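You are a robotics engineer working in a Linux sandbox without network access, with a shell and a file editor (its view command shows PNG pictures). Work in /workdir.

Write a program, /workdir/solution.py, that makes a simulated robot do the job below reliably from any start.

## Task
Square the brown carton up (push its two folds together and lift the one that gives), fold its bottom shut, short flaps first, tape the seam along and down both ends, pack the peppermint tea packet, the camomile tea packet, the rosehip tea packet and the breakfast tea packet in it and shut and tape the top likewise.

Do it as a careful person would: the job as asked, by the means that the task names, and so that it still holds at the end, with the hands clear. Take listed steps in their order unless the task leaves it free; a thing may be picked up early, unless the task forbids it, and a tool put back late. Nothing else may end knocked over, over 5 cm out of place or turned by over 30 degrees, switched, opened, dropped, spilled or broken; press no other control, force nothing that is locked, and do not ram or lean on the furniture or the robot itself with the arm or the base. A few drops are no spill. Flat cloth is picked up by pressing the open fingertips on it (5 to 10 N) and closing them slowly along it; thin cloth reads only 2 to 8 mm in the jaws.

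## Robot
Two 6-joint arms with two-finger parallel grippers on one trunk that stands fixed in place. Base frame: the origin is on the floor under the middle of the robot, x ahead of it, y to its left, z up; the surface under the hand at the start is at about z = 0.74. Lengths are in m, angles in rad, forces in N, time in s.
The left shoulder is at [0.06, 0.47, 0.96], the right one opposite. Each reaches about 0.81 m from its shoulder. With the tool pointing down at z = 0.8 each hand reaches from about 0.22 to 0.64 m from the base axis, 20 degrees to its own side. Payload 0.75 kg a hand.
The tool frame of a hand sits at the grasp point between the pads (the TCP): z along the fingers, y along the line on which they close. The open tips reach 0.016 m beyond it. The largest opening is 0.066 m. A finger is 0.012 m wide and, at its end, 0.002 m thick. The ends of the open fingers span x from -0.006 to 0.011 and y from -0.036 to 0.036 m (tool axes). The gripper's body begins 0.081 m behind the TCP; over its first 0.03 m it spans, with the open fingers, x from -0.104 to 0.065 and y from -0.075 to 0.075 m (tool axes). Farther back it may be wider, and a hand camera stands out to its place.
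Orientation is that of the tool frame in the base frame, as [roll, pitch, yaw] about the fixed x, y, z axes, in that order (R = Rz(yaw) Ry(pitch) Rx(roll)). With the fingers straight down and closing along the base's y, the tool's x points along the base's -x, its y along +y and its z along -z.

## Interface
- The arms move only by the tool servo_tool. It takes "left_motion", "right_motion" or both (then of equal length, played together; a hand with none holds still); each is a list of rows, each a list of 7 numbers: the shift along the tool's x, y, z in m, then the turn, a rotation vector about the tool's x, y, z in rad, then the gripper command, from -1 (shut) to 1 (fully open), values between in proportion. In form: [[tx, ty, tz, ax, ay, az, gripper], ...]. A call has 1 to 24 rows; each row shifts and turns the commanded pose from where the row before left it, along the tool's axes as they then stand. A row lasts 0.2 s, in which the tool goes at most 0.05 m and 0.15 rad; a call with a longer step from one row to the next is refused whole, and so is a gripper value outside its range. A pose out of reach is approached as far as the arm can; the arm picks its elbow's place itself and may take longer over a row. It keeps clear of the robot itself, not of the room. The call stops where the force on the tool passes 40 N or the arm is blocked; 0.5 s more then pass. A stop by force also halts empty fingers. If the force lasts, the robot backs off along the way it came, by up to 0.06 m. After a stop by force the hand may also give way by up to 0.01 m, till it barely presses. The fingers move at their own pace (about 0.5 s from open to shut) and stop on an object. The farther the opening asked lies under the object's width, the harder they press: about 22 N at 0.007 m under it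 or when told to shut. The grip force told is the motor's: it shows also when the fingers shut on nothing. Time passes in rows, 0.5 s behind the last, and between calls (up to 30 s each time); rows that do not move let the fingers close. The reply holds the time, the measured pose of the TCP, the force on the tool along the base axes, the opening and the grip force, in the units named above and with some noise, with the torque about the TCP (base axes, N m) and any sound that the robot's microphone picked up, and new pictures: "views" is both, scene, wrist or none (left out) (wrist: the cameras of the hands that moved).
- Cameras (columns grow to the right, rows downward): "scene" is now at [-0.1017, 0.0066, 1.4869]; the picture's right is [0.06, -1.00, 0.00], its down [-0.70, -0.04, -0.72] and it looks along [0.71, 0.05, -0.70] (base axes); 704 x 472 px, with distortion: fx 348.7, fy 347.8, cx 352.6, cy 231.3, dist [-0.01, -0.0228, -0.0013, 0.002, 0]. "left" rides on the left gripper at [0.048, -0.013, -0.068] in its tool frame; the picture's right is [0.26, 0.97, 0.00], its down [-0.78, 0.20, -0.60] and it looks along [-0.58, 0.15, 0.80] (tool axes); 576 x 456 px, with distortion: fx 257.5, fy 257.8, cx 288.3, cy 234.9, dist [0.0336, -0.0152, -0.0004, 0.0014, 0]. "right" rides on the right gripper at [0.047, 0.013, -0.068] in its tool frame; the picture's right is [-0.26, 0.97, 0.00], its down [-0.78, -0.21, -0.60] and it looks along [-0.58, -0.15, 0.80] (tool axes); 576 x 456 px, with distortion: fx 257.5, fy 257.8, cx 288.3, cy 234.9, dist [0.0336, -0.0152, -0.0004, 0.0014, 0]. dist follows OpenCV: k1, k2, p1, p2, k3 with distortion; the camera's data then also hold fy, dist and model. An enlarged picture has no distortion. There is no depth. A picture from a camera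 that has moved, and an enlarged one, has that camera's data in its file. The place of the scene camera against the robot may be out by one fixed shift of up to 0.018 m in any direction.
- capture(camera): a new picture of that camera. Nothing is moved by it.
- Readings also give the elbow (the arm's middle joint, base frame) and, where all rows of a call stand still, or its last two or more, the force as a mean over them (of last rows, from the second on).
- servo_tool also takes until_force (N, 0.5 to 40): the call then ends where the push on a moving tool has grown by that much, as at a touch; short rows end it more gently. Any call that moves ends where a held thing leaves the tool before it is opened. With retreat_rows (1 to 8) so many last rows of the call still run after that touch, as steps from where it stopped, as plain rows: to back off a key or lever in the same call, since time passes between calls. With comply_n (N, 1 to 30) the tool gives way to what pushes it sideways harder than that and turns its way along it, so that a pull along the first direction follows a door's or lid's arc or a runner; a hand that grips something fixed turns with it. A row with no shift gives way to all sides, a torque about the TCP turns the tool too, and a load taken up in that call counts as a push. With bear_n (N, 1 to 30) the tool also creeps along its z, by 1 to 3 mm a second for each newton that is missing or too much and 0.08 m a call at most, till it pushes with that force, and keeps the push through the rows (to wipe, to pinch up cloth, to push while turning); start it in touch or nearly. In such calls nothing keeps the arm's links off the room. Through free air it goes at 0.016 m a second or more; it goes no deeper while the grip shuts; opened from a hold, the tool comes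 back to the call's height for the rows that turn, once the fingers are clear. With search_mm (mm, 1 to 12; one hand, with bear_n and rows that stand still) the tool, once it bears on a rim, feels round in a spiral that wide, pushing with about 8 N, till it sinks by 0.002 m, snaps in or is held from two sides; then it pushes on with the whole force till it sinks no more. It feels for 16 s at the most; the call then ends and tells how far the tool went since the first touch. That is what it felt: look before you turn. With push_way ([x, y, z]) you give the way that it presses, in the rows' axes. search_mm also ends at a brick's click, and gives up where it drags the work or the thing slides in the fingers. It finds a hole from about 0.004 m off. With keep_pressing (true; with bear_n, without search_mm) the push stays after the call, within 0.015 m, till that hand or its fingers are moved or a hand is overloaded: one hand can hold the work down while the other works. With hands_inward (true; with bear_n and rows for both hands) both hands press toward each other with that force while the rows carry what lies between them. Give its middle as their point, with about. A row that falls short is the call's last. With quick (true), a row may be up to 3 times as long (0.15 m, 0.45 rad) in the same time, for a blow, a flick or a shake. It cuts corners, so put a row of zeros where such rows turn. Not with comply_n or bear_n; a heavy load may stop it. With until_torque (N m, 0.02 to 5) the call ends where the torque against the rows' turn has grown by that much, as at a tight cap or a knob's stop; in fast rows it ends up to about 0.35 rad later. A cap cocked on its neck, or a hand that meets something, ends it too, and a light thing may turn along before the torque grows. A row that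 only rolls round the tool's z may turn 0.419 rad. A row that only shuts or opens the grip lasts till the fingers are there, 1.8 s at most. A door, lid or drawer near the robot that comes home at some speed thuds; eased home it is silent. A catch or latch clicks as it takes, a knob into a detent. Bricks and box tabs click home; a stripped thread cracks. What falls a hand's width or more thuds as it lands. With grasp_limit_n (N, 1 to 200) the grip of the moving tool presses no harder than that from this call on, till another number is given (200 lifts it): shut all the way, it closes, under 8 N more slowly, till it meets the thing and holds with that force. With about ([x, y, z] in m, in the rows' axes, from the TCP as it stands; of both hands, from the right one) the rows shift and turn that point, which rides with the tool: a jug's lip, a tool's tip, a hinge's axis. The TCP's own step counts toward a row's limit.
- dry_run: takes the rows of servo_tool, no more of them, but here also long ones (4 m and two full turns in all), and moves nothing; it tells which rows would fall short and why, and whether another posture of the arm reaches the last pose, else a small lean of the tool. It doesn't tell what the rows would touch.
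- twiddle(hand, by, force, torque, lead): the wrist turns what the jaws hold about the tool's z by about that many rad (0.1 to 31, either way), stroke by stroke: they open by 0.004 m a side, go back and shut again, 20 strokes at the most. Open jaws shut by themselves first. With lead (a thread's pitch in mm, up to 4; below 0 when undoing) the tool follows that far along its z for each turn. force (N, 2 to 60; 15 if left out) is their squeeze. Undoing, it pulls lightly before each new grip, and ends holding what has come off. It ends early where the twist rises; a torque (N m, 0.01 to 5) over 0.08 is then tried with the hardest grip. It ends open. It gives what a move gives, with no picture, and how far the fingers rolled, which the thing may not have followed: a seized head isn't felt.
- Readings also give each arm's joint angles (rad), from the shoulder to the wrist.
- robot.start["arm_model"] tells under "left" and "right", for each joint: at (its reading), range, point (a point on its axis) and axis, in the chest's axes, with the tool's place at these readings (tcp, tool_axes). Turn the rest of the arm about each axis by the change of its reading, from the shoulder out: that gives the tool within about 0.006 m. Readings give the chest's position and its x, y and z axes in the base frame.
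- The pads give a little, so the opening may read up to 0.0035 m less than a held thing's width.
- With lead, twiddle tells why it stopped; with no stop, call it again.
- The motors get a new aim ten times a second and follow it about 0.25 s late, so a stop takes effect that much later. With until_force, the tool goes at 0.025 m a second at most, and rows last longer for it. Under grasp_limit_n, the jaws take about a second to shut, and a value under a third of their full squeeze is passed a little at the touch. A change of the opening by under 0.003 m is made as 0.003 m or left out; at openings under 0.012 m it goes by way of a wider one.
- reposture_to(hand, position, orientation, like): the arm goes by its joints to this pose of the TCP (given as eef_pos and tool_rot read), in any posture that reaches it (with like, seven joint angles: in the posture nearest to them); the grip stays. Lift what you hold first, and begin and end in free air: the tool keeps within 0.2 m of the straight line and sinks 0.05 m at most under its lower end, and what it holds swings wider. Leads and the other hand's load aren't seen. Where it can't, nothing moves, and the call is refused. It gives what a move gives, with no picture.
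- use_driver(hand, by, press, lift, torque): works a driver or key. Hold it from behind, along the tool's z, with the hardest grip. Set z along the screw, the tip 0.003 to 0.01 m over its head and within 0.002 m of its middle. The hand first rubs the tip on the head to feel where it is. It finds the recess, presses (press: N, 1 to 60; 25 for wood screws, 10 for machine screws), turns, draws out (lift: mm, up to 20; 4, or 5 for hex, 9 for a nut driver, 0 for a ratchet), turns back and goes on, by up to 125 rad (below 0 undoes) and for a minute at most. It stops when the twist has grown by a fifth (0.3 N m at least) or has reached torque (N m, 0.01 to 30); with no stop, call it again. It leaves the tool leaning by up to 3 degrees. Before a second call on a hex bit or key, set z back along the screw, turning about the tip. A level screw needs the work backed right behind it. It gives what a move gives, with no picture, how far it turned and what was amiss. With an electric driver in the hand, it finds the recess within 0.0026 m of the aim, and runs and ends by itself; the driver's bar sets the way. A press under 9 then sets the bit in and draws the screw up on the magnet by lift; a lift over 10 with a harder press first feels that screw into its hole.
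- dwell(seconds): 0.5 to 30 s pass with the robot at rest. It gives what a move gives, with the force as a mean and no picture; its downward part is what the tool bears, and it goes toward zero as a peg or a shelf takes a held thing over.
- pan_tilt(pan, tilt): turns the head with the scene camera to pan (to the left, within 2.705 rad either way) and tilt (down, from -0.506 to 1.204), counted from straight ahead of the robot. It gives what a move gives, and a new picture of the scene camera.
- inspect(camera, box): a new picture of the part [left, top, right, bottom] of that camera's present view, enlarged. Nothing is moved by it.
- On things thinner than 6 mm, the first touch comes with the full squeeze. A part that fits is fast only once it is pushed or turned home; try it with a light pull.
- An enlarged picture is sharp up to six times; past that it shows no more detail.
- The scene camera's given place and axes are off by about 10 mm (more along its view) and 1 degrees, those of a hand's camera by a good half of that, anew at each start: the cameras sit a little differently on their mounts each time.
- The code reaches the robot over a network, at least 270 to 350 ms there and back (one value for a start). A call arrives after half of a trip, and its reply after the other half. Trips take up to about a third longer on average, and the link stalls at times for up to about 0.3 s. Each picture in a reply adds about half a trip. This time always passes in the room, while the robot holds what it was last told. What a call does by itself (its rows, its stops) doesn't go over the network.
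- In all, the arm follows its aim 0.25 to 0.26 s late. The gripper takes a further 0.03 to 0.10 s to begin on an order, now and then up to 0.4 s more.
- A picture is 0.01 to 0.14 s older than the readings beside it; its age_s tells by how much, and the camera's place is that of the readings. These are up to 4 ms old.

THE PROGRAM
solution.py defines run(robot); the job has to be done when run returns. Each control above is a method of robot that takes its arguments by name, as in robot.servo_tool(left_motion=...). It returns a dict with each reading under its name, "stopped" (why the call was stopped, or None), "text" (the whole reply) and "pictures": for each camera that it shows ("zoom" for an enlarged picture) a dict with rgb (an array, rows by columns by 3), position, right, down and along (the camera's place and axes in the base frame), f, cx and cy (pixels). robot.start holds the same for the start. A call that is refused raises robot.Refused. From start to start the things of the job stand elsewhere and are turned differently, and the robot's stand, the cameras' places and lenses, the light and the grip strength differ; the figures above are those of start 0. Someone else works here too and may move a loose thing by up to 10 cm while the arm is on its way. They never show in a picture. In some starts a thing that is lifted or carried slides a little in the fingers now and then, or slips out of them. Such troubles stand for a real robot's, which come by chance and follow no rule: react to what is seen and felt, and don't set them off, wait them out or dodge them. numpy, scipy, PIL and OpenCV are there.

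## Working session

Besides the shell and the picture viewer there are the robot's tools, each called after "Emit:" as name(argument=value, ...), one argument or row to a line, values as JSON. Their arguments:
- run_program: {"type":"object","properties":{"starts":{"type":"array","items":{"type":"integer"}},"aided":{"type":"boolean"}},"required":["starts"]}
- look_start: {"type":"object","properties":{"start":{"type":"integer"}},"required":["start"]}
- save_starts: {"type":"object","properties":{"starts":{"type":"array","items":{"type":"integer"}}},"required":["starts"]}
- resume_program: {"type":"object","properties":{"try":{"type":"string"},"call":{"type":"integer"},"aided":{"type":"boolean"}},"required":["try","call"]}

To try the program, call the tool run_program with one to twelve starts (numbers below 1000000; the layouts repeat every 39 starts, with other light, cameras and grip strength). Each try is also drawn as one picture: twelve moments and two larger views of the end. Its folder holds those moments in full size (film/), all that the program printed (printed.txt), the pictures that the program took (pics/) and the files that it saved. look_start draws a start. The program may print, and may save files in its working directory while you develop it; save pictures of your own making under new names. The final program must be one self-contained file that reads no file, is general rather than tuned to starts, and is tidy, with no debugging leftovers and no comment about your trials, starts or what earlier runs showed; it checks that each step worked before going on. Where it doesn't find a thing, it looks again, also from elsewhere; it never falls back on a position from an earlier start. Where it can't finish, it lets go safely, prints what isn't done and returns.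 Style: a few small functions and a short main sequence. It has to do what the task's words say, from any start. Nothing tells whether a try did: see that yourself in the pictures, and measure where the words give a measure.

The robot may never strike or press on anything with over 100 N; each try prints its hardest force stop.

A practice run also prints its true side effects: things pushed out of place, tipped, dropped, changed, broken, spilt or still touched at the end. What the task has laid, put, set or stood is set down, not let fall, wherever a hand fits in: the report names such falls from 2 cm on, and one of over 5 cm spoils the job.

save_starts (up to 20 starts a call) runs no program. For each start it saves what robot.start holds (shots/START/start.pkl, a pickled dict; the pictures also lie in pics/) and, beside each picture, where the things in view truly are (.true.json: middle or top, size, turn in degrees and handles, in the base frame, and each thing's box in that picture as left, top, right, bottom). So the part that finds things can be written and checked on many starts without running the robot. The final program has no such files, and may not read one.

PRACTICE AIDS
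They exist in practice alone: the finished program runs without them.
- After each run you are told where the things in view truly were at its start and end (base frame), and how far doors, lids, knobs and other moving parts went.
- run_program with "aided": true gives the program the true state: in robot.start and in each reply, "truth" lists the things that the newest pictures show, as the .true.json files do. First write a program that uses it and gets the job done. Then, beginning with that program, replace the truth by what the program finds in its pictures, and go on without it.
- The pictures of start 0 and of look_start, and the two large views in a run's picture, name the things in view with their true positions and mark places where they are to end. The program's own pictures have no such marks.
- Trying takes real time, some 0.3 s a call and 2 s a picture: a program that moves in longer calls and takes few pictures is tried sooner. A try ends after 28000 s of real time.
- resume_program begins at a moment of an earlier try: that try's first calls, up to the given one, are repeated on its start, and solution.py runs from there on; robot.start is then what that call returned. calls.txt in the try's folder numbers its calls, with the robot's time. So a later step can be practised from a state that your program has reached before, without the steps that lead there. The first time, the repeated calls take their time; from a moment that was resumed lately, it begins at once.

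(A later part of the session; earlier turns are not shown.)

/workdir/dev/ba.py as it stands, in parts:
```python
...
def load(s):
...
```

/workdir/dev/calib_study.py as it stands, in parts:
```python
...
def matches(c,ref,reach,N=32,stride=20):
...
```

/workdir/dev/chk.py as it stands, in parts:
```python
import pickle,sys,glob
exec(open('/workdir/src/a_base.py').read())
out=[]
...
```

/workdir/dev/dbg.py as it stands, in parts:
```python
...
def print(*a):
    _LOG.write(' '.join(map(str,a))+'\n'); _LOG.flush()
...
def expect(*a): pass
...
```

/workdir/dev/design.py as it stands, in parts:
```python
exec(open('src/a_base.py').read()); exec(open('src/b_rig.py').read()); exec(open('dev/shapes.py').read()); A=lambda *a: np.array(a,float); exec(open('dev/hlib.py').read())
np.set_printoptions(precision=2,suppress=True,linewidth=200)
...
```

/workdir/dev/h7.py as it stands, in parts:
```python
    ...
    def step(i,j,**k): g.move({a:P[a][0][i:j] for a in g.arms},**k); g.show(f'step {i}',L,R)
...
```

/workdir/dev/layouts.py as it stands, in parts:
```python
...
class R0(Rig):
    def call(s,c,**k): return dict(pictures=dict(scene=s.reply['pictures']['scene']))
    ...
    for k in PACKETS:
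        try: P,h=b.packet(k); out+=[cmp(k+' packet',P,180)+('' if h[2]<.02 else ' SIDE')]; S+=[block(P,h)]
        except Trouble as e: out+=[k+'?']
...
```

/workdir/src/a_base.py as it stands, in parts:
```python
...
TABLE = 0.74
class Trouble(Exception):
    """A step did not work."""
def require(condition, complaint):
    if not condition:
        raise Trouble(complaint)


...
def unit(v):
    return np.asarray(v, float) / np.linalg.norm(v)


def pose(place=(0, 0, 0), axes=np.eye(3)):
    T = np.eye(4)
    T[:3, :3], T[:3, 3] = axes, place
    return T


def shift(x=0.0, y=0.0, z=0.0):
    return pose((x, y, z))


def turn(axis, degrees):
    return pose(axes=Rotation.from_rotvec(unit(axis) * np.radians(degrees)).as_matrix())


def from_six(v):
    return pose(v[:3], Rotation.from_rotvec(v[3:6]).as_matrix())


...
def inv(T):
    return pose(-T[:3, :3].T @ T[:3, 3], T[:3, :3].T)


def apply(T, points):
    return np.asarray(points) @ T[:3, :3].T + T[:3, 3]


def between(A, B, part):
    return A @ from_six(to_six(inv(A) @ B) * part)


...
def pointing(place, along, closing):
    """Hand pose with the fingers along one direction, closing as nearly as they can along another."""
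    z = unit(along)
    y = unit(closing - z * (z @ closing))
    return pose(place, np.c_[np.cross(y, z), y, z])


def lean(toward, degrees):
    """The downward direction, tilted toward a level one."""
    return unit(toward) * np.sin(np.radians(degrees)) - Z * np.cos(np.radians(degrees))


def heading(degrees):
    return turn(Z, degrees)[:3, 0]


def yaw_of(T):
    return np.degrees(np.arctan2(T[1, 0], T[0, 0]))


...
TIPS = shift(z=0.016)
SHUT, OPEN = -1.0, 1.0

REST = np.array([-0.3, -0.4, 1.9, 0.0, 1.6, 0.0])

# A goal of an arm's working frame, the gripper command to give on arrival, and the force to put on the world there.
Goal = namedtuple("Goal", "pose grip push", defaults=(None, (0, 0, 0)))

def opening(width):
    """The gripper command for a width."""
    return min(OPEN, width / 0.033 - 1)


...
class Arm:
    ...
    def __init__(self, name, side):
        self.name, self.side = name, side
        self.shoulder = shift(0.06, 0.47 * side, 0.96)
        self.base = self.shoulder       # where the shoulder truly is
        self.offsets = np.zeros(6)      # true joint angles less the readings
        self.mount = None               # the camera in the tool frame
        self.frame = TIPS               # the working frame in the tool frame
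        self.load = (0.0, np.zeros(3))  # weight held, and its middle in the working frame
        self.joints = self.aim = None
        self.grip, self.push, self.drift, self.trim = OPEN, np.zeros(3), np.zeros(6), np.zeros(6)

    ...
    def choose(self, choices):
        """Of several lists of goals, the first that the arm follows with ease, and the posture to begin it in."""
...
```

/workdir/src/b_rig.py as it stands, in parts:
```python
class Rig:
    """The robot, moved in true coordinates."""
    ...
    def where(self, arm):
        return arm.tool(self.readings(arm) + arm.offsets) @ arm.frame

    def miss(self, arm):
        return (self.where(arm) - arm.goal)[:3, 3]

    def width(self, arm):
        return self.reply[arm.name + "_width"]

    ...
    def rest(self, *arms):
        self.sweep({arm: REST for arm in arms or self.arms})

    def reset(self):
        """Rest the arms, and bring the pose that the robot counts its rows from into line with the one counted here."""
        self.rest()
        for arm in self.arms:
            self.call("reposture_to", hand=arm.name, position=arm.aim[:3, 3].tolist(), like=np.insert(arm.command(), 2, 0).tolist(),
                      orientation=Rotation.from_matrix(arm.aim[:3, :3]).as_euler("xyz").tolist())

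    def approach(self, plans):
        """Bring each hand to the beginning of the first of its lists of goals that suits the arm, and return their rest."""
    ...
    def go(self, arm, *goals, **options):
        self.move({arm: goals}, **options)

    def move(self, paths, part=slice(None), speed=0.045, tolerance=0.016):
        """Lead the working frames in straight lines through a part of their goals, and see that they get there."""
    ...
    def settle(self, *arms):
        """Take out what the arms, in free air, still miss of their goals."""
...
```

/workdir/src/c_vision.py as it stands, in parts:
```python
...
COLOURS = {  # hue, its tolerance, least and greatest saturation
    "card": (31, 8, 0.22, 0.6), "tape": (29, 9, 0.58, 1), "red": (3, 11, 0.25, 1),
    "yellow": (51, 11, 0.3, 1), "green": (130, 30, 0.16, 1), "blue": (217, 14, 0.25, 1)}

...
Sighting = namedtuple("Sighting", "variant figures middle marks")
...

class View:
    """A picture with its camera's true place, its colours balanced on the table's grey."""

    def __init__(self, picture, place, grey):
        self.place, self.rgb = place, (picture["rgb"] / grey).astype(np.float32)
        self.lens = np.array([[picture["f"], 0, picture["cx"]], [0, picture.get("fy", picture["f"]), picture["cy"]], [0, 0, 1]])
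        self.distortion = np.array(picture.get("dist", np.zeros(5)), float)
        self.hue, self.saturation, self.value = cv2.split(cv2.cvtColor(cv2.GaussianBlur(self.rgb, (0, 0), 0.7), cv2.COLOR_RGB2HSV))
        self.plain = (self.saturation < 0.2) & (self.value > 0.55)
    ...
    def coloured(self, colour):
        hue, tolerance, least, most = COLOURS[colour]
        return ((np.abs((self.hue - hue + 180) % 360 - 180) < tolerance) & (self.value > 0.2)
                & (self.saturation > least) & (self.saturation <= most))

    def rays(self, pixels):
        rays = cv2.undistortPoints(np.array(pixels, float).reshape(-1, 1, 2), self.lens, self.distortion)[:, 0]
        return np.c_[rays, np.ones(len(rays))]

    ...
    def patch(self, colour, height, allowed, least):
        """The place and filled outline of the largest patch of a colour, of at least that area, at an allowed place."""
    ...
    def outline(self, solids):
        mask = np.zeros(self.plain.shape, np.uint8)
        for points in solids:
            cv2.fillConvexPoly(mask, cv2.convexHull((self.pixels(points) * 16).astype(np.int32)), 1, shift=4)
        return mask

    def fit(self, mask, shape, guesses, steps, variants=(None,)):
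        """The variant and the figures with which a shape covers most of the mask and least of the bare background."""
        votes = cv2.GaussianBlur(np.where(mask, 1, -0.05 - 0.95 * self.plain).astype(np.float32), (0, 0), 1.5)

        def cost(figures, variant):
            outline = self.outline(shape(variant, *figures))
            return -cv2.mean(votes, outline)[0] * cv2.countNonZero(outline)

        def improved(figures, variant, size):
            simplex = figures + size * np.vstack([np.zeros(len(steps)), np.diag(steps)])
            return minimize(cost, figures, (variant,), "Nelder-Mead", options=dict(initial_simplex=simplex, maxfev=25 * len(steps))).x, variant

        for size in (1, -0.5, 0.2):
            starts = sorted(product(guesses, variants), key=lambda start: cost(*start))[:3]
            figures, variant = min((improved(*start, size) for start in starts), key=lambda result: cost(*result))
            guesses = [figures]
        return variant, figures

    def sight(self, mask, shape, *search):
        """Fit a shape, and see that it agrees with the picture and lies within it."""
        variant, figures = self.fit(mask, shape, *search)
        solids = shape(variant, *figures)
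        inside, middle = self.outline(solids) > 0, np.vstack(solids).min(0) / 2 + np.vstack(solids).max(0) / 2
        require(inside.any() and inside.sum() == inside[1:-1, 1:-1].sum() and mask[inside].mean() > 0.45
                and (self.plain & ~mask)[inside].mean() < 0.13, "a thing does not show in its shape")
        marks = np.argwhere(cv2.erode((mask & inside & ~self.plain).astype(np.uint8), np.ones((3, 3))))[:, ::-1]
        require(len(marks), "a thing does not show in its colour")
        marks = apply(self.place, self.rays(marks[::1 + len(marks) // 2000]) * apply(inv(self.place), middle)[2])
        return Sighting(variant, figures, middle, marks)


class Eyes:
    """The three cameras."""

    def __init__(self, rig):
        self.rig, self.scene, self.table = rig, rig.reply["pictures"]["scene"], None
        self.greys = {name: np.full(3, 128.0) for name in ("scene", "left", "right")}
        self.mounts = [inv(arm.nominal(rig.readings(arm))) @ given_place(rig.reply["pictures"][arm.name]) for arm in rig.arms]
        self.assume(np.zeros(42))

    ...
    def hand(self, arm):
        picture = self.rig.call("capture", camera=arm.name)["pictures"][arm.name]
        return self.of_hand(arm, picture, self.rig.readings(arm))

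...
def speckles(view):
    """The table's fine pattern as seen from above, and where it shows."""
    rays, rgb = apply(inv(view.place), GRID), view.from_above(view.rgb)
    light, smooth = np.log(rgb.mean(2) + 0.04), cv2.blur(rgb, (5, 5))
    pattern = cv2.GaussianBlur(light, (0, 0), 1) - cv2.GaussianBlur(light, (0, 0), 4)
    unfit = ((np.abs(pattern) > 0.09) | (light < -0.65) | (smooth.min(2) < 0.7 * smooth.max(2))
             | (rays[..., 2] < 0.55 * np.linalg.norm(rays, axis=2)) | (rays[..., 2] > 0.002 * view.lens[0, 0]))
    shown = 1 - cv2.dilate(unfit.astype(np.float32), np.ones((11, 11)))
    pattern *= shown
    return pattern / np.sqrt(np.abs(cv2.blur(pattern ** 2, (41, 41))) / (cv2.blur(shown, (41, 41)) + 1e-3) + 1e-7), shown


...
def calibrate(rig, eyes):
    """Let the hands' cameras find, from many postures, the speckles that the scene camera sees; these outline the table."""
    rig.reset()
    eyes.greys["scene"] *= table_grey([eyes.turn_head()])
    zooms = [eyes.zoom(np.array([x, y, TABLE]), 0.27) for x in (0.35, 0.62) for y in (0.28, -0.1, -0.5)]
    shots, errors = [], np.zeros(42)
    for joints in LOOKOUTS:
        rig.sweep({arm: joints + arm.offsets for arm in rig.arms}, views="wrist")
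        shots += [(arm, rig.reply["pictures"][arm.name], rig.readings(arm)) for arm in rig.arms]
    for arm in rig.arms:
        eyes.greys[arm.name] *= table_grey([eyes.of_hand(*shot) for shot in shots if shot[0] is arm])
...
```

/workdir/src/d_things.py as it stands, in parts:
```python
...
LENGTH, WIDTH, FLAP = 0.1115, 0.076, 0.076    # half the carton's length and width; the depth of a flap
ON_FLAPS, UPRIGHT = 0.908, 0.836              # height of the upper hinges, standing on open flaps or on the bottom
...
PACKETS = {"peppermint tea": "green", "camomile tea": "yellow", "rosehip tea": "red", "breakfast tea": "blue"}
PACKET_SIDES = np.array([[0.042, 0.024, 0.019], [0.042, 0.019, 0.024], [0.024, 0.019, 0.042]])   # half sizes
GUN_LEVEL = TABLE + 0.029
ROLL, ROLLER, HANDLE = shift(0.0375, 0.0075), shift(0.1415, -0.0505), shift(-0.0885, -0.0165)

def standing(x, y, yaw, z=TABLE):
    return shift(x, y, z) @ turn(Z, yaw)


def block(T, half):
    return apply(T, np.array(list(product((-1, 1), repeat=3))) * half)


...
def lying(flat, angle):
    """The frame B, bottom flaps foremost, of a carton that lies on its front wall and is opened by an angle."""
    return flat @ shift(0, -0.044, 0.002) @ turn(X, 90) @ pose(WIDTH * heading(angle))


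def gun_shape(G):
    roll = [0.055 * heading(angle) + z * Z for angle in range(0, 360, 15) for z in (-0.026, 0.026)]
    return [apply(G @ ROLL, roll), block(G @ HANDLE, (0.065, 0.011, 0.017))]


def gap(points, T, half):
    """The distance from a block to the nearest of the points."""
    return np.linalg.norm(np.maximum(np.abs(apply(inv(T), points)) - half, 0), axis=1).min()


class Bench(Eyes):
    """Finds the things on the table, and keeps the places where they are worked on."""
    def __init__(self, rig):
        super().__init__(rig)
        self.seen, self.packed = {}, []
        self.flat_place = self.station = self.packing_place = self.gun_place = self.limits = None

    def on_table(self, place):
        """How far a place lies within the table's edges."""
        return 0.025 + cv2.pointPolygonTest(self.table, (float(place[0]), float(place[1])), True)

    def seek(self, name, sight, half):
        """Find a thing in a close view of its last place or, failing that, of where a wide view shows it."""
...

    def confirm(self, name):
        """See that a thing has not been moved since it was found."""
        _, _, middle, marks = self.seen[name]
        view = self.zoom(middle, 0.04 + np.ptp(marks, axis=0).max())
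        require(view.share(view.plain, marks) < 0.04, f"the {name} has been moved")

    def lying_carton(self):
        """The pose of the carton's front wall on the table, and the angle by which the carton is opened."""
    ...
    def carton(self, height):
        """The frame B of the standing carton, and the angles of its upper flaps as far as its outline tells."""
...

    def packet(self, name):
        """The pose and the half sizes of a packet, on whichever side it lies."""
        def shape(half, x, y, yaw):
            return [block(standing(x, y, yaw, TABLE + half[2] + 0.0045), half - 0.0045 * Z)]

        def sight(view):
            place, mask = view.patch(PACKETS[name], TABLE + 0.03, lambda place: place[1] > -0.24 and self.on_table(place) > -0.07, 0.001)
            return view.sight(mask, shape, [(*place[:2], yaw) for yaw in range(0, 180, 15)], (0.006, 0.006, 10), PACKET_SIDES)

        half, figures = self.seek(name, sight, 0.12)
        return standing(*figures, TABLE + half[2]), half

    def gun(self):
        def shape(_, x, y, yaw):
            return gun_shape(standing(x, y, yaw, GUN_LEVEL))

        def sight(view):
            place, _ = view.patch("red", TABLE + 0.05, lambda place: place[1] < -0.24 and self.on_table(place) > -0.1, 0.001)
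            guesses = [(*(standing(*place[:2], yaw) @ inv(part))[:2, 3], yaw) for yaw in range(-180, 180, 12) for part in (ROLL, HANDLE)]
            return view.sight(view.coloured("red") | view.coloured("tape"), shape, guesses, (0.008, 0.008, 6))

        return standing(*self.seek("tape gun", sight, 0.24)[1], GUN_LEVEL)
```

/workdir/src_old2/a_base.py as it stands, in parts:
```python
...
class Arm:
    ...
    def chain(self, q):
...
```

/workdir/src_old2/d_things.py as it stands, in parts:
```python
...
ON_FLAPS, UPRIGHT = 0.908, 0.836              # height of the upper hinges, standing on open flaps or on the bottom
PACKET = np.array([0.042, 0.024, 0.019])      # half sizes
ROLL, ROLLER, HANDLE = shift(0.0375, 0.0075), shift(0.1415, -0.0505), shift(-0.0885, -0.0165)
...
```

View /tmp/m.png

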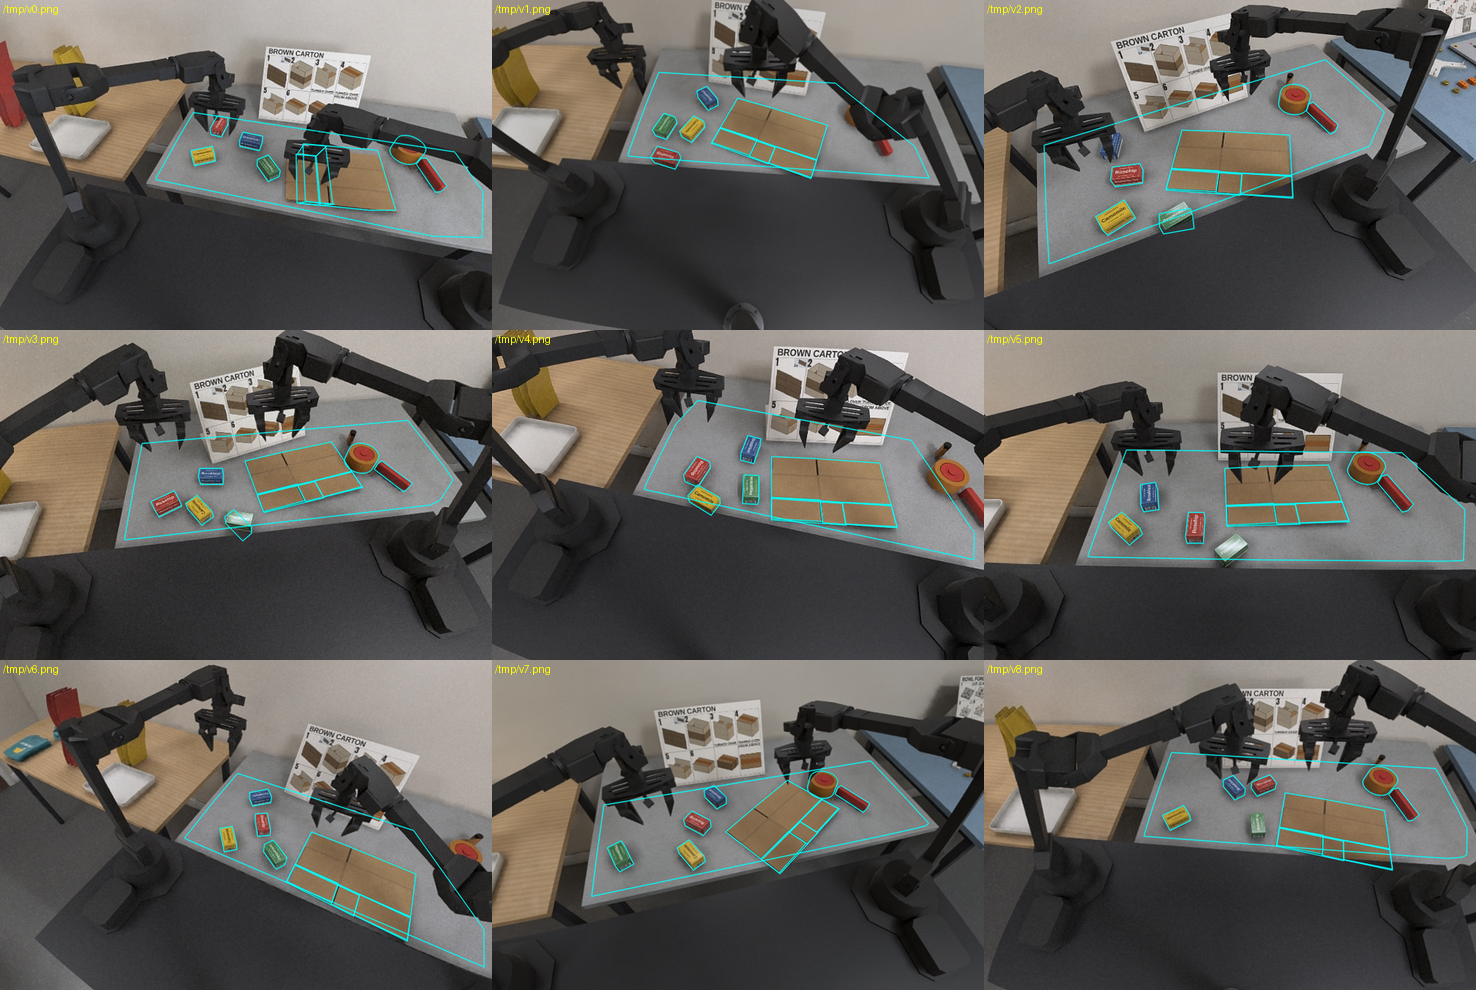

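```bash
cd /workdir && python3 - <<'E'
s=open('src/c_vision.py').read()
s=s.replace("np.where(mask, 1, -0.05 - 0.95 * self.plain)","np.where(mask, mask, -0.05 - 0.95 * self.plain)")
a=s.index("        solids = shape(variant, *figures)"); b=s.index("class Eyes:")
s=s[:a]+'''        solids, mask = shape(variant, *figures), mask > 0
        inside, middle = self.outline(solids) > 0, np.vstack(solids).min(0) / 2 + np.vstack(solids).max(0) / 2
        marks = np.argwhere(inside & ~grown(~mask | self.plain, 1))[:, ::-1]
        require(len(marks) and inside.sum() == inside[1:-1, 1:-1].sum() and mask[inside].mean() > 0.45
                and (self.plain & ~mask)[inside].mean() < 0.13 and mask[grown(inside, 8) & ~grown(inside, 3)].mean() < 0.33,
                "a thing does not show in its shape")
        marks = apply(self.place, self.rays(marks[::1 + len(marks) // 2000]) * apply(inv(self.place), middle)[2])
        return Sighting(variant, figures, middle, marks)


'''+s[b:]
s=s.replace('''class View:''','''def grown(mask, pixels):
    return cv2.dilate(mask.astype(np.uint8), np.ones((2 * pixels + 1, 2 * pixels + 1))) > 0


class View:''')
s=s.replace("    shown = 1 - cv2.dilate(unfit.astype(np.float32), np.ones((11, 11)))","    shown = 1 - grown(unfit, 5).astype(np.float32)")
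s=s.replace('"green": (130, 30, 0.16, 1)','"green": (130, 30, 0.11, 1)').replace('"blue": (217, 14, 0.25, 1)','"blue": (217, 14, 0.2, 1)').replace('"red": (3, 11, 0.25, 1)','"red": (3, 11, 0.2, 1)')
open('src/c_vision.py','w').write(s)
s=open('src/d_things.py').read()
a=s.index("    def packet(self"); b=s.index("    def gun(self")
s=s[:a]+'''    def packet(self, name):
        def shape(_, x, y, yaw):
            return [block(standing(x, y, yaw, TABLE + PACKET[2] + 0.004), PACKET - 0.004 * Z)]

        def sight(view):
            place, mask = view.patch(PACKETS[name], TABLE + 0.03, lambda place: place[1] > -0.24 and self.on_table(place) > -0.07, 0.0006)
            glare = view.plain & grown(view.value > 1.22, 1)
            return view.sight(np.maximum(mask, 0.3 * glare), shape, [(*place[:2], yaw) for yaw in range(0, 180, 15)], (0.008, 0.008, 10))

        return standing(*self.seek(name, sight, 0.12)[1], TABLE + PACKET[2])

'''+s[b:]
s=s.replace("PACKET_SIDES = np.array([[0.042, 0.024, 0.019], [0.042, 0.019, 0.024], [0.024, 0.019, 0.042]])   # half sizes","PACKET = np.array([0.042, 0.024, 0.019])      # half sizes")
s=s.rstrip('\n')+'''

    def held_gun(self, arm, expected):
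        """The gun's pose in the frame of the fingertips that hold it."""
        def slipped(along, across, droop, twist):
            return expected @ shift(along, 0, across) @ turned_about(PINCH, Y, droop) @ turned_about(PINCH, Z, twist)

        view, tips = self.hand(arm), self.rig.where(arm) @ inv(arm.frame) @ TIPS
        found = view.fit(view.coloured("red") | view.coloured("tape") | view.coloured("card"),
                         lambda _, *figures: gun_shape(tips @ slipped(*figures)), [(0, 0, 0, 0)], (0.004, 0.004, 4, 2))
        return slipped(*found[1])


'''
s=s.replace("GUN_LEVEL = TABLE + 0.029\n","GUN_LEVEL, PINCH = TABLE + 0.029, np.array([-0.045, -0.0165, -0.01])\n")
s=s.replace("self.flat_place = self.station = self.packing_place = self.gun_place = self.limits = None","self.flat_place = self.station = self.packing_place = self.gun_place = self.depth = None")
open('src/d_things.py','w').write(s)
s=open('src/a_base.py').read()
s=s.replace('''def from_six(v):''','''def turned_about(point, axis, degrees):
    return pose(point) @ turn(axis, degrees) @ inv(pose(point))


def from_six(v):''')
open('src/a_base.py','w').write(s)
s=open('dev/layouts.py').read()
s=s.replace("P,h=b.packet(k);","P,h=b.packet(k),PACKET;")
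open('dev/layouts.py','w').write(s)
E
cat > src/e_steps.py <<'E'
# ---------------------------------------------------------------- making room

FLAT = np.array([LENGTH + WIDTH, 0.124, 0.007])           # half sizes of the flat carton
BOX = np.array([LENGTH, WIDTH, UPRIGHT + 0.08 - TABLE])   # and of the open one, from the table up
HAND = np.array([*product((-0.02, 0.02), np.linspace(-0.075, 0.075, 7), (-0.088, -0.113)),        # rail
                 *product((-0.11, -0.085, -0.06), (-0.024, 0.024), (-0.109, -0.15)),              # camera mount
                 *product((0.063,), (-0.024, 0.024), (-0.085, -0.106)),                           # camera
                 *product((-0.02, 0.02), (-0.052, 0.052), (-0.045,))])                            # finger roots
FINGERS = np.array(list(product((-0.008, 0.008), (-0.032, 0.032), (0,))))
JAWS_WIDE, JAWS_HOLD = opening(0.062), opening(0.03)


def survey(rig, bench):
    """Choose the places of work, clear of the table's edge and of the tape gun."""
    edge = next(x for x in np.arange(0.2, 0.4, 0.005) if bench.on_table((x, -0.1)) > 0 or x > 0.335)
    x = max(0.385, edge + 0.095)
    right_fold = max(np.vstack(gun_shape(bench.gun()))[:, 1].max() + 0.15, -0.45)
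    bench.flat_place = standing(x + 0.005, right_fold + LENGTH + 2 * WIDTH, -90)
    bench.station = standing(x, -0.12, -35)
    bench.packing_place = standing(x, 0.7 * (x - 0.385), 0)
    bench.depth = x + 0.15


def hand_fits(T, packets, others=()):
    return (all(gap(apply(T, FINGERS), P, PACKET) > 0.005 and gap(apply(T, HAND), P, PACKET) > 0.01 for P in packets)
            and all(gap(apply(T, HAND), *other) > 0.012 for other in (*others, (shift(-0.3), (0.49, 1, 0.835))))
            and apply(T, HAND)[:, 2].min() > TABLE + 0.015)


def packet_grips(P, leans=(0,), rolls=(0,), turns=(-1,), reaches=(0.027,)):
    """Hand poses on a packet; by default upright ones near either end, with the camera mount beyond that end."""
    return [P @ turn(Z, end) @ shift(-reach, 0, 0.004 - abs(roll) / 6000) @ turn(X, roll) @ pointing((0, 0, 0), lean(X, degrees), way * Y)
            for roll, degrees, reach, way, end in product(rolls, leans, reaches, turns, (0, 180))]


def fetching(arm, bench, P, packets):
    """Ways to pick up a packet such that it can be lowered into the carton."""
    def raised(T):
        return pose((*(0.85 * T[:2, 3] + 0.15 * arm.base[:2, 3]), 0.985), T[:3, :3])

    return [[Goal(shift(z=0.09) @ T, JAWS_WIDE), Goal(T, JAWS_HOLD), shift(z=0.06) @ T, raised(T)]
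            for T in packet_grips(P) if hand_fits(T, packets, [(bench.packing_place, BOX)])]


def lies_well(rig, bench, P, packets, zones, margin):
    points = apply(P, list(product(np.linspace(-1, 1, 5), (-1, 0, 1), (-1,))) * PACKET)
    return (all(gap(points, *zone) > margin for zone in (*zones, (bench.packing_place, BOX + 0.01)))
            and rig.left.choose(fetching(rig.left, bench, P, packets)))


def free_spots(rig, bench, P, packets, zones):
    """Places where a packet is out of the way and easy to pick up, the nearest first."""
    spots = [standing(*spot, P[2, 3]) for spot in product(np.arange(0.26, 0.6, 0.015), np.arange(0.1, 0.5, 0.015), range(-180, 180, 45))]
    for S in sorted(spots, key=lambda S: np.linalg.norm((S - P)[:2, 3]) + 0.03 * np.linalg.norm((S - P)[:2, 0]) - 0.5 * S[1, 3]):
        points = apply(S, list(product(np.linspace(-1, 1, 5), (-1, 0, 1), (0,))) * PACKET)
        if (points[:, 0].max() < bench.depth and all(gap(points, other, PACKET) > 0.022 for other in packets)
                and min(map(bench.on_table, points)) > 0.012 and lies_well(rig, bench, S, packets, zones, 0.012)):
            yield S


def moving(rig, bench, P, packets, zones):
    """A way to carry a packet to a free spot, if there is one."""
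    arm, up = rig.left, shift(z=0.055)
    grips = [T for T in packet_grips(P, (0, 25, 42), (0, 12, -12, 24, -24), (1, -1), (0, 0.025))
             if hand_fits(T, packets) and arm.choose([[T @ shift(z=-0.1), T, up @ T]])][:8]
    for S in free_spots(rig, bench, P, packets, zones) if grips else ():
        ends = [(T, S @ inv(P) @ T) for T in grips if hand_fits(S @ inv(P) @ T, packets)]
        chosen = arm.choose([Goal(T @ shift(z=-0.1), JAWS_WIDE), Goal(T, JAWS_HOLD), up @ T, up @ E, shift(z=0.012) @ E,
                             Goal(E, JAWS_WIDE), E @ shift(z=-0.1)] for T, E in ends)
        if chosen:
            return chosen[0]
    return None


def pick_packet(rig, bench, name, ways):
    """Grip and lift a packet by one of the ways, and return the rest of that way."""
    path = rig.approach({rig.left: ways})
    bench.confirm(name)
    rig.move(path, slice(1), tolerance=0.009)
    rig.left.load = (0.3, np.zeros(3))
    rig.move(path, slice(1, 2))
    require(rig.width(rig.left) > 0.034, f"the {name} is not in the hand")
    return path[rig.left][2:]


def make_room(rig, bench, zones=()):
    """Move aside the packets that lie in one of the zones or cannot be packed from where they lie."""
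    packets = {name: bench.packet(name) for name in PACKETS if name not in bench.packed}
    for name in 2 * sorted(packets, key=lambda name: -packets[name][1, 3]):
        P, others = packets[name], [packets[other] for other in packets if other != name]
        way = not lies_well(rig, bench, P, others, zones, 0.003) and moving(rig, bench, P, others, zones)
        if way:
            rig.go(rig.left, *pick_packet(rig, bench, name, [way]))
            rig.left.load = EMPTY
            rig.rest(rig.left)
            bench.expect(name, way[-2].pose)
            packets[name] = bench.packet(name)


# ---------------------------------------------------------------- squaring the carton up

def apart(A, B):
    """The distance and the angle between two poses on the table."""
    return np.linalg.norm((A - B)[:2, 3]), abs(yaw_of(inv(A) @ B))


def dragging(arm, way, along, force):
    """Ways for a hand to press on the flat carton and take it through some poses."""
    out = unit((apply(way[0], along * X) + apply(way[-1], along * X) - 2 * arm.base[:3, 3]) * (1, 1, 0))
    for degrees in (0, 22, 42):
        T = inv(way[0]) @ pointing(apply(way[0], (along, 0, 0.011)), lean(out, degrees), np.cross(Z, out))
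        yield [Goal(shift(z=0.03) @ way[0] @ T @ shift(z=-0.06), SHUT), shift(z=0.008) @ way[0] @ T,
               *(Goal(F @ T, push=-force * Z) for F in way), shift(z=0.008) @ way[-1] @ T, shift(z=0.03) @ way[-1] @ T @ shift(z=-0.06)]


def lay_ready(rig, bench):
    """Slide the flat carton to where both hands get at its folds."""
    goal, middle = bench.flat_place, shift(WIDTH)
    zones = [(goal @ shift(-0.1), (0.065, FLAT[1], 0.1)), (goal @ shift(-0.1), (0.16, 0.04, 0.1)), (bench.station, BOX + 0.025)]
    for _ in range(5):
        flat, angle = bench.lying_carton()
        distance, skew = apart(flat @ middle, goal @ middle)
        turning = [between(flat @ middle, goal @ middle, part) @ inv(middle) for part in np.linspace(0, min(1, 50 / (skew + 1)), 4)]
        make_room(rig, bench, zones + [(F @ middle, FLAT + 0.012) for F in turning[1:]])
        if angle > 20 or (distance < 0.018 and skew < 7):
            return
        plans = {rig.left: list(dragging(rig.left, turning, -0.07, 6)), rig.right: list(dragging(rig.right, turning, 0.19, 6))}
        if skew < 4 or not all(arm.choose(ways) for arm, ways in plans.items()):
            plans = {rig.right: dragging(rig.right, [flat, pose((goal @ middle - flat @ middle)[:3, 3]) @ flat], 0.08, 6)}
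        paths = rig.approach(plans)
        bench.confirm("carton")
        rig.move(paths, tolerance=0.03)
        rig.rest(*paths)
    raise Trouble("the flat carton does not slide into place")


def at_fold(flat, side, way, out=0.0, up=0.0, angle=0.0):
    """Shut fingers against the left (side 1) or right (side -1) fold of the lying carton, which is opened by an angle."""
    fold = shift(-LENGTH) if side > 0 else shift(LENGTH, 0, 0.0025) @ turn(Y, -angle) @ shift(2 * WIDTH)
    return flat @ pointing(fold[:3, 3] + (-side * out, 0, up), lean(side * X, 40), way * Z)


def square_up(rig, bench):
    """Push the two folds together and lift the one that gives, so far over that the carton springs back square."""
    left, right = rig.arms
    flat, angle = bench.lying_carton()
    u, arc = flat[:3, 0], [a for a in (32, 45, 60, 75, 90, 105, 120, 136) if a > angle + 5]
    paths = rig.approach({
        left: [[Goal(at_fold(flat, 1, way, 0.05, 0.08), SHUT), at_fold(flat, 1, way, 0.012, 0.008)] for way in (1, -1)],
        right: [[Goal(at_fold(flat, -1, way, 0.02, 0.1, angle), SHUT), *(at_fold(flat, -1, way, angle=a) for a in (angle, *arc))]
                for way in (1, -1)]})
    bench.confirm("carton")
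    ways = {arm: np.sign(paths[arm][0].pose[2, 1]) for arm in paths}

    def squeeze(angle, force, out=0.0):
        radial = -(flat @ turn(Y, -angle))[:3, 0] * force
        return {left: [Goal(at_fold(flat, 1, ways[left], out, 0.001), push=max(0, -radial @ u) * u - 3 * Z)],
                right: [Goal(at_fold(flat, -1, ways[right], out, rise, angle), push=radial)]}

    rise = 0.0
    if angle < 20:
        touch = {arm: at_fold(flat, arm.side, ways[arm], 0.014, 0.0005 * arm.side - 0.001) for arm in paths}
        rig.move({arm: [shift(z=0.01) @ T, Goal(T, push=-4 * Z)] for arm, T in touch.items()})
        rise, angle = rig.miss(right)[2], 2
    rig.move(squeeze(angle, 0, 0.007))
    rig.settle(right)
    rig.move(squeeze(angle, 7))
    if angle < 20:
        rig.move(squeeze(12, 8))
        rig.move(squeeze(12, 17))
    for a in arc:
        if a < 80:
            rig.move(squeeze(a, 10))
        elif left.push.any():
            rig.go(left, at_fold(flat, 1, ways[left], 0.015, 0.008), at_fold(flat, 1, ways[left], 0.06, 0.1))
            rig.rest(left)
        if a > 80:
            rig.go(right, *squeeze(a, 4)[right])
    rig.go(right, *(squeeze(a, 2)[right][0] for a in (120, 100, 86)), at_fold(flat, -1, ways[right], 0.02, 0.1, 86))
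    rig.rest(right)
    require(bench.lying_carton()[1] > 70, "the carton has not stayed square")


def stand_up(rig, bench):
    """Take the squared carton by its upper wall, and stand it on its top flaps."""
    arm = rig.right
    flat, angle = bench.lying_carton()
    B, v = lying(flat, angle), flat[:3, 1]
    wall = apply(B, WIDTH * heading(angle) - 0.005 * Z)

    def ways():
        for end, way in product((0, 180), (1, -1)):
            T, turned = pointing(wall, v, way * Z), pointing(wall + 0.085 * Z + 0.02 * v, -Z, way * v)
            E = shift(z=ON_FLAPS - TABLE) @ bench.station @ turn(Z, end) @ inv(B) @ T
            before = pointing(wall - 0.1 * v, lean(v, 68), way * Z)
            yield [Goal(pose(0.14 * Z - 0.02 * v) @ before, opening(0.045)), before, Goal(T, SHUT), shift(z=0.085) @ T, turned,
                   shift(z=0.06) @ E, shift(z=0.012) @ E, Goal(E, opening(0.03)), shift(z=0.15) @ E]

    path = rig.approach({arm: ways()})
    rig.move(path, slice(1))
    bench.confirm("carton")
    rig.move(path, slice(1, 2))
    arm.load = (0.9, 0.04 * Z)
    rig.move(path, slice(2, -3))
    require(rig.width(arm) > 0.001, "the carton is not in the hand")
    rig.move(path, slice(-3, None))
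    arm.load = EMPTY
    rig.rest(arm)
    bench.expect("carton", shift(z=0.12) @ bench.station)


def bring_to(rig, bench, place, height):
    """Take the open carton by a long wall to a place, unless it stands there."""
    arm, goal = rig.right, shift(z=height - TABLE) @ place
    for _ in range(3):
        B, _ = bench.carton(height)
        if np.all(np.less(apart(B, goal), (0.016, 6))):
            return B
        grips = [pointing((0, -WIDTH, -0.009), -Z, way * Y) for way in (1, -1)]
        path = rig.approach({arm: [[Goal(shift(z=0.15) @ B @ T, opening(0.03)), Goal(B @ T, SHUT), shift(z=0.01) @ B @ T,
                                    shift(z=0.01) @ goal @ T, Goal(shift(z=0.002) @ goal @ T, opening(0.026)), shift(z=0.15) @ goal @ T]
                                   for T in grips]})
        bench.confirm("carton")
        rig.move(path)
        rig.rest(arm)
        bench.expect("carton", shift(z=-0.03) @ goal)
    raise Trouble("the carton does not come to its place")


# ---------------------------------------------------------------- folding the flaps

SHORT_FORCE, LONG_FORCE = 2.6, 3.95   # N at the free edge that bend a flap


def hinge(B, side, along=0.0):
    """The frame on a flap's hinge, its x inward. The side is the direction of that wall from the middle, in degrees."""
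    return B @ turn(Z, side + 180) @ (shift(-WIDTH, along, 0.004) if side % 180 else shift(-LENGTH, along))


def on_edge(H, skew, way, angle, force=0.0, up=0.0):
    """Shut fingers laid over a flap's free edge, bearing mostly downward so that the carton neither slides nor tips."""
    sine, cosine = np.sin(np.radians(angle)), np.cos(np.radians(angle))
    down = force / max(sine, 1 / 3)
    inward = max(0, force * min(1, angle / 10) - down * sine) / max(cosine, 0.5)
    T = (H @ shift(z=up) @ turn(Y, angle) @ shift(z=FLAP) @ turn(Y, -5 - 0.9 * angle) @ turn(Z, skew)
         @ pointing((0, 0, 0), lean(X, 65), way * Z) @ shift(0, way * 0.0095, 0.016))
    return Goal(T, SHUT, inward * H[:3, 0] - down * Z)


def on_face(H, axes, radius, angle, force=0.0, up=0.0):
    """Fingertips on the outer face of a flap."""
    return Goal(pose(apply(H @ turn(Y, angle), (-0.003, 0, radius)) + up * Z, axes[:3, :3]), push=-force * Z)


def folding(H, skew, way, force, start, end):
    return ([on_edge(H, skew, way, start, up=up) for up in (0.07, 0.01)]
            + [on_edge(H, skew, way, angle, force) for angle in (start, *(a for a in (10, 20, 35, 55, 72) if start < a < end), end)])


def releasing(H, skew, way):
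    return [on_edge(H, skew, way, angle, up=up) for angle, up in ((60, 0), (42, 0.003), (28, 0.03), (28, 0.08))]


def bend_short_flap(rig, bench, height, side):
    """Bend a short flap in, so that it springs back only halfway."""
    arm, B = rig.left if side else rig.right, bring_to(rig, bench, bench.station, height)
    options = [(hinge(B, side, skew / 1000), skew, way) for skew in ((0, -20) if side else (-25, -35)) for way in (1, -1)]
    path = rig.approach({arm: [folding(*option, SHORT_FORCE, 0, 78) + releasing(*option) for option in options]})
    bench.confirm("carton")
    rig.move(path, slice(-4))
    rig.move(path, slice(-4, None))
    rig.rest(arm)


def hold_short_flaps(rig, bench, B):
    """Press both short flaps level, and wedge the open right hand between their edges."""
    left, right = rig.arms
    far, near = hinge(B, 0, 0.035), hinge(B, 180)
    stages = (20, 0, 0.08), (20, 0, 0.03), (35, 0, 0.002), (55, 0.4, 0), (75, 0.9, 0), (90, 1, 0), (98, 1, 0)

    def with_one_finger(way):
        goals = [on_face(far, B @ pointing(Z, -Z, way * X), 0.068, angle, 2.9 * share, up) for angle, share, up in stages]
        return [Goal(goal.pose @ shift(y=-0.034 * way), OPEN, goal.push) for goal in goals]

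    def with_both(way):
        return [on_face(near, B @ pointing(Z, lean(X, 50), way * Z), 0.045, min(angle, 94), 4.4 * share, up)._replace(grip=SHUT)
                for angle, share, up in stages]

    paths = rig.approach({right: map(with_one_finger, (-1, 1)), left: map(with_both, (1, -1))})
    bench.confirm("carton")
    rig.move(paths, tolerance=0.012)
    wedge = pose(apply(B, (0, -0.035, -0.01)), right.goal[:3, :3])
    rig.go(right, Goal(wedge, push=-3 * B[:3, 0] - 3 * Z), Goal(wedge, push=-4 * Z), speed=0.03)
    rig.go(left, shift(z=0.015) @ left.goal, shift(z=0.06) @ left.goal @ shift(z=-0.13))


def shut(rig, bench, height):
    """Fold the short flaps and then the long ones, and leave the left hand holding them."""
    left, right = rig.arms
    B, flaps = bench.carton(height)
    first, second = hinge(B, 90, -0.07), hinge(B, 270, -0.05)
    if flaps[1] < 15:
        hold_short_flaps(rig, bench, B)
    path = rig.approach({left: [folding(first, skew, way, LONG_FORCE, flaps[1], max(33, flaps[1]))
                                + [on_edge(first, skew, way, angle, force) for angle, force in ((45, 4), (60, 4), (75, 4), (89, 4), (89, 11))]
                                for skew in (0, 20, 35) for way in (-1, 1)]})
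    rig.move(path, slice(-5), tolerance=0.012)
    if flaps[1] < 15:
        rig.go(right, shift(z=0.12) @ right.goal, pose(0.15 * Z - 0.07 * B[:3, 1]) @ right.goal)
    rig.move(path, slice(-5, -4))

    def second_flap(skew, way):
        axes = second @ turn(Z, skew) @ pointing(Z, lean(X, 45), way * Z)
        return (folding(second, skew, way, LONG_FORCE, flaps[3], 80) + releasing(second, skew, way)[:-1]
                + [on_face(second, axes, 0.05, *stage) for stage in ((20, 0, 0.03), (40, 0, 0.003), (55, 2.5), (75, 5), (90, 8))])

    rig.move(rig.approach({right: [second_flap(skew, way) for skew in (0, 20, -20) for way in (-1, 1)]}), tolerance=0.012)
    rig.move(path, slice(-4, None), tolerance=0.01)
    rig.go(right, shift(z=0.015) @ right.goal, shift(z=0.03) @ right.goal @ shift(z=-0.1))
    rig.rest(right)


# ---------------------------------------------------------------- taping

# The roller's way up one end, along the seam and down the other end, where tilting the gun brings the blade on.
# For each surface: the direction into it; then place along and above, tilt, twist in the grip, push ahead and down.
STRIP = ((X, ((-0.14, 0.06, -8), (-0.137, -0.066, -8), (-0.1253, -0.066, -6), (-0.1253, -0.066, -3, 5, 4.5, 0),
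              (-0.1253, -0.047, -3, 5, 4.5, -1), (-0.1253, -0.009, -3, 5, 4.5, -1), (-0.13, -0.005, -3, 2), (-0.13, 0.026, 0, 1))),
         (-Z, ((-0.102, 0.026, 5), (-0.102, 0.012, 5, 0, 0, 6), (-0.03, 0.012, 10, 0, 1.5, 7))),
         (-Z, ((0.103, 0.012, 25, 0, 1.5, 7), (0.103, 0.024, 30))),
         (-X, ((0.135, 0.024, 58), (0.135, -0.012, 58, -2), (0.1253, -0.012, 57, -2), (0.1253, -0.012, 55, -6, -4.5, 1.5),
               (0.1253, -0.028, 55, -6, -4.5, 2.5), (0.1253, -0.066, 55, -6, -4.5, 2.5), (0.1253, -0.06, 33, -4, -2, 0),
               (0.15, -0.03, 35), (0.15, 0.04, 20), (0, 0.07, 0))))


def rolling(B, into, along, above, tilt, twist=0, ahead=0, down=0):
    seam = B @ shift(0, 0.013, 0.006) @ turn(Z, 180)
    T = (seam @ shift(along, 0, above) @ turn(np.cross(Y, into), 3) @ pose(axes=np.c_[-Z, -X, Y]) @ turn(Z, tilt)
         @ turned_about(apply(inv(ROLLER), PINCH), Z, -twist))
    return Goal(T, push=ahead * seam[:3, 0] - down * Z)


def on_handle(degrees, along=-0.034, depth=0.022):
    return pointing((along, HANDLE[1, 3], -depth), lean(X, degrees), -Y)


def take_gun(rig, bench):
    arm = rig.right
    bench.gun_place = bench.gun()
    T = bench.gun_place @ on_handle(38)
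    path = rig.approach({arm: [[Goal(shift(z=0.1) @ T, opening(0.043)), Goal(T, SHUT)]]})
    bench.confirm("tape gun")
    rig.move(path, tolerance=0.01)
    require(0.018 < rig.width(arm) < 0.026, "the tape gun is not in the hand")
    held = inv(on_handle(49, -0.038, 0.019))
    arm.frame, arm.load = TIPS @ held @ ROLLER, (4.4, np.array([-0.115, 0.05, 0]))
    rig.go(arm, shift(z=0.03) @ arm.goal, shift(z=0.08) @ arm.goal)
    require(rig.width(arm) > 0.018, "the tape gun has slipped out")
    arm.frame = TIPS @ bench.held_gun(arm, held) @ ROLLER
    rig.go(arm, shift(-0.08, 0, 0.12) @ arm.goal)


def return_gun(rig, bench):
    arm, T = rig.right, bench.gun_place @ ROLLER
    eased = bench.gun_place @ turned_about(PINCH, Y, 9) @ ROLLER
    rig.move(rig.approach({arm: [[shift(-0.08, 0, 0.18) @ T, shift(z=0.04) @ T, shift(z=0.008) @ T]]}))
    arm.load = (2.0, arm.load[1])
    rig.go(arm, eased, tolerance=0.025)
    arm.frame, arm.load = TIPS, EMPTY
    rig.go(arm, Goal(arm.goal, opening(0.043)), shift(z=0.14) @ arm.goal)
    rig.rest(arm)


def tape(rig, bench, height):
    left, right = rig.arms
    B, _ = bench.carton(height)
    persist(rig, [right], take_gun, rig, bench)
    parts = [[rolling(B, into, *row) for row in rows] for into, rows in STRIP]
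    aside = shift(-0.03, -0.15, 0.02)
    rig.approach({right: [[aside @ parts[0][0].pose, *chain(*parts)]]})
    bench.confirm("carton")
    stuck = []
    for k, part in enumerate(parts):
        if k == 2:
            pin = pose(apply(B, (-0.03, 0.06, 0.006)), left.goal[:3, :3])
            rig.go(left, shift(z=0.02) @ left.goal, shift(z=0.02) @ pin, Goal(pin, push=-12 * Z))
        rips = rig.rips
        rig.go(right, *part, speed=0.03, tolerance=0.025)
        stuck.append(rig.rips > rips)
    rig.go(right, aside @ right.goal)
    rig.go(left, shift(z=0.02) @ left.goal, shift(z=0.05) @ left.goal @ shift(z=-0.1))
    rig.rest(left)
    return_gun(rig, bench)
    require(all(stuck), "the tape did not run off the roll")


# ---------------------------------------------------------------- turning over and packing

def clasping(side, way, C, roll, slope, out, force=0.0, up=0.0):
    """Open fingertips against a long wall. C lies on the axis through both hands."""
    T = shift(0, side * (WIDTH + 0.002 + out), up) @ turn(X, side * slope) @ turn(Y, roll) @ pointing((0, 0, 0), -side * Y, way * X)
    return Goal(C @ T, opening(0.06), -side * force * C[:3, 1])


def turning_over(side, way, start, end, roll):
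    high, above = (pose((*C[:2, 3], 0.945), C[:3, :3]) for C in (start, end))
    stages = [(start, 0, 35, 0.06, 0, 0.1), (start, 0, 35, 0.02), (start, 0, 35, 0.003), (start, 0, 35, 0.003, 6), (high, 0, 25, 0.002, 6),
              *((above, part, 0, 0, 6) for part in np.linspace(0, roll, 5)), (above, roll, 25, 0.002, 6),
              (end, roll, 35, 0.003, 6), (end, roll, 35, 0.003), (end, roll, 35, 0.03), (end, roll, 35, 0.06, 0, 0.14)]
    return [clasping(side, way, *stage) for stage in stages]


def turn_over(rig, bench):
    """Clasp the carton between both hands and turn it onto its taped bottom."""
    B, _ = bench.carton(ON_FLAPS)
    for along, roll in product((0, 0.025, 0.05, 0.072), (180, -180)):
        start, end = B @ shift(-along, 0, -0.076), bench.packing_place @ shift(along, 0, 0.082)
        plans = {arm: [turning_over(arm.side, way, start, end, roll) for way in (1, -1)] for arm in rig.arms}
        if all(arm.choose(ways) for arm, ways in plans.items()):
            break
    paths = rig.approach(plans)
    bench.confirm("carton")
    rig.move(paths, slice(3))
    rig.move(paths, slice(3, -4), speed=0.08)
    rig.move(paths, slice(-4, None))
    rig.rest()
    bench.expect("carton", shift(z=0.09) @ bench.packing_place)


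# Along the carton, for each packet: where it is lowered, how far it pushes the earlier ones, and where it is let go.
SLOTS = (0.026, 0.026, 0.026), (-0.033, 0.033, -0.028), (0.024, -0.033, -0.031), (0.022, 0.022, 0.022)


def in_carton(B, along, height):
    return B @ shift(along, -0.035, height - UPRIGHT) @ turn(Y, -250 * along) @ pointing((0, 0, 0), lean(-Y, 22), X)


def pack(rig, bench, name):
    arm, (enter, push, leave) = rig.left, SLOTS[len(bench.packed)]
    B = bring_to(rig, bench, bench.packing_place, UPRIGHT)
    others = [bench.last_packet(other) for other in PACKETS if other not in (name, *bench.packed)]
    rig.go(arm, *pick_packet(rig, bench, name, fetching(arm, bench, bench.packet(name), others)))
    path = rig.approach({arm: [[in_carton(B, enter, 0.99), in_carton(B, enter, 0.85), in_carton(B, enter, 0.8), in_carton(B, push, 0.8),
                                in_carton(B, leave, 0.8), Goal(in_carton(B, leave, 0.795), opening(0.057)), in_carton(B, leave, 0.85),
                                in_carton(B, 0, 0.99)]]})
    require(rig.width(arm) > 0.034, f"the {name} has slipped out")
    bench.confirm("carton")
    rig.move(path, slice(2), tolerance=0.012)
    rig.move(path, slice(2, None))
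    arm.load = EMPTY
    bench.hand(arm)
    rig.rest(arm)
    bench.packed.append(name)


# ---------------------------------------------------------------- the job

def let_go(rig, arms):
    """Set down what the hands carry, and draw them back."""
    for arm in arms:
        arm.frame = TIPS
        while arm.load[0] and rig.miss(arm)[2] < 0.006 and arm.goal[2, 3] > TABLE + 0.02:
            rig.go(arm, shift(z=-0.012) @ arm.goal, tolerance=1)
        arm.load = EMPTY
        if not np.allclose(arm.joints, REST, atol=0.1):
            rig.go(arm, Goal(arm.goal, opening(rig.width(arm) + 0.012)), arm.goal @ shift(z=-0.11), tolerance=1)
    rig.reset(*arms)


def persist(rig, arms, step, *arguments):
    """Try a step up to four times."""
    for tries_left in (3, 2, 1, 0):
        try:
            return step(*arguments)
        except Trouble as trouble:
            print(f"{step.__name__.replace('_', ' ')}: {trouble}")
            let_go(rig, arms)
            if not tries_left:
                raise


def seal(rig, bench, height):
    shut(rig, bench, height)
    tape(rig, bench, height)


STEPS = [("square the carton up", [(calibrate,), (survey,), (lay_ready,), (square_up,), (stand_up,)]),
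         ("shut and tape the bottom", [(bend_short_flap, ON_FLAPS, 0), (bend_short_flap, ON_FLAPS, 180), (seal, ON_FLAPS)]),
         ("pack the tea", [(make_room,), (turn_over,), *((pack, name) for name in PACKETS)]),
         ("shut and tape the top", [(bend_short_flap, UPRIGHT, 0), (bend_short_flap, UPRIGHT, 180), (seal, UPRIGHT)])]


def run(robot):
    rig = Rig(robot)
    bench = Bench(rig)
    for k, (_, steps) in enumerate(STEPS):
        try:
            for step, *arguments in steps:
                persist(rig, rig.arms, step, rig, bench, *arguments)
        except Trouble as trouble:
            print(f"Not done: {'; '.join(what for what, _ in STEPS[k:])} ({trouble}).")
            return
    print("The carton is packed and taped.")
E
python3 - <<'E'
s=open('/workdir/src/d_things.py').read()
s=s.replace('''    def confirm(self, name):''','''    def expect(self, name, T):
        self.seen[name] = self.seen[name]._replace(middle=T[:3, 3])

    def confirm(self, name):''')
s=s.replace('''        return standing(*self.seek(name, sight, 0.12)[1], TABLE + PACKET[2])
''','''        self.seek(name, sight, 0.12)
        return self.last_packet(name)

    def last_packet(self, name):
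        return standing(*self.seen[name].figures, TABLE + PACKET[2])
''')
open('/workdir/src/d_things.py','w').write(s)
s=open('/workdir/src/a_base.py').read()
s=s.replace("self.load = (0.0, np.zeros(3))  #","self.load = EMPTY               #").replace("SHUT, OPEN = -1.0, 1.0\n\n","SHUT, OPEN, EMPTY = -1.0, 1.0, (0.0, np.zeros(3))\n").replace("defaults=(None, (0, 0, 0))","defaults=(None, np.zeros(3))")
open('/workdir/src/a_base.py','w').write(s)
s=open('/workdir/src/b_rig.py').read()
s=s.replace('''    def reset(self):''','''    def reset(self, *arms):''').replace('''        self.rest()
        for arm in self.arms:
            self.call("repo''','''        self.rest(*arms)
        for arm in arms:
            self.call("repo''')
open('/workdir/src/b_rig.py','w').write(s)
s=open('/workdir/src/c_vision.py').read()
s=s.replace("rig.reset()","rig.reset(*rig.arms)")
open('/workdir/src/c_vision.py','w').write(s)
E
python3 dev/layouts.py > /tmp/lay.txt; grep -E '^(13|17|29|37) ' /tmp/lay.txt
```

```text
13 bro:-8,2,-1 2 red:-23,9,-2 pep:-4,3,-3 cam:2,3,-3 ros:1,2,-1 breakfast tea? edge 0.22 left 0.335 ([0.717, -0.232], -86.0)
17 bro:4,-3,1 2 red:[0.44,-0.55,28] pep:2,2,-3 cam:1,1,1 ros:0,0,-0 bre:4,1,1 edge 0.23 left 0.375 ([0.687, -0.124], -75.0)
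29 bro:1,0,-0 2 red:[0.55,-0.50,17] pep:-1,3,1 cam:2,0,0 ros:-1,2,0 bre:-1,1,1 edge 0.225 left 0.425 None
37 bro:1,2,1 2 red:[0.53,-0.56,16] pep:1,2,-1 cam:1,1,1 ros:2,2,3 bre:2,-0,-2 edge 0.23 left 0.375 None
```

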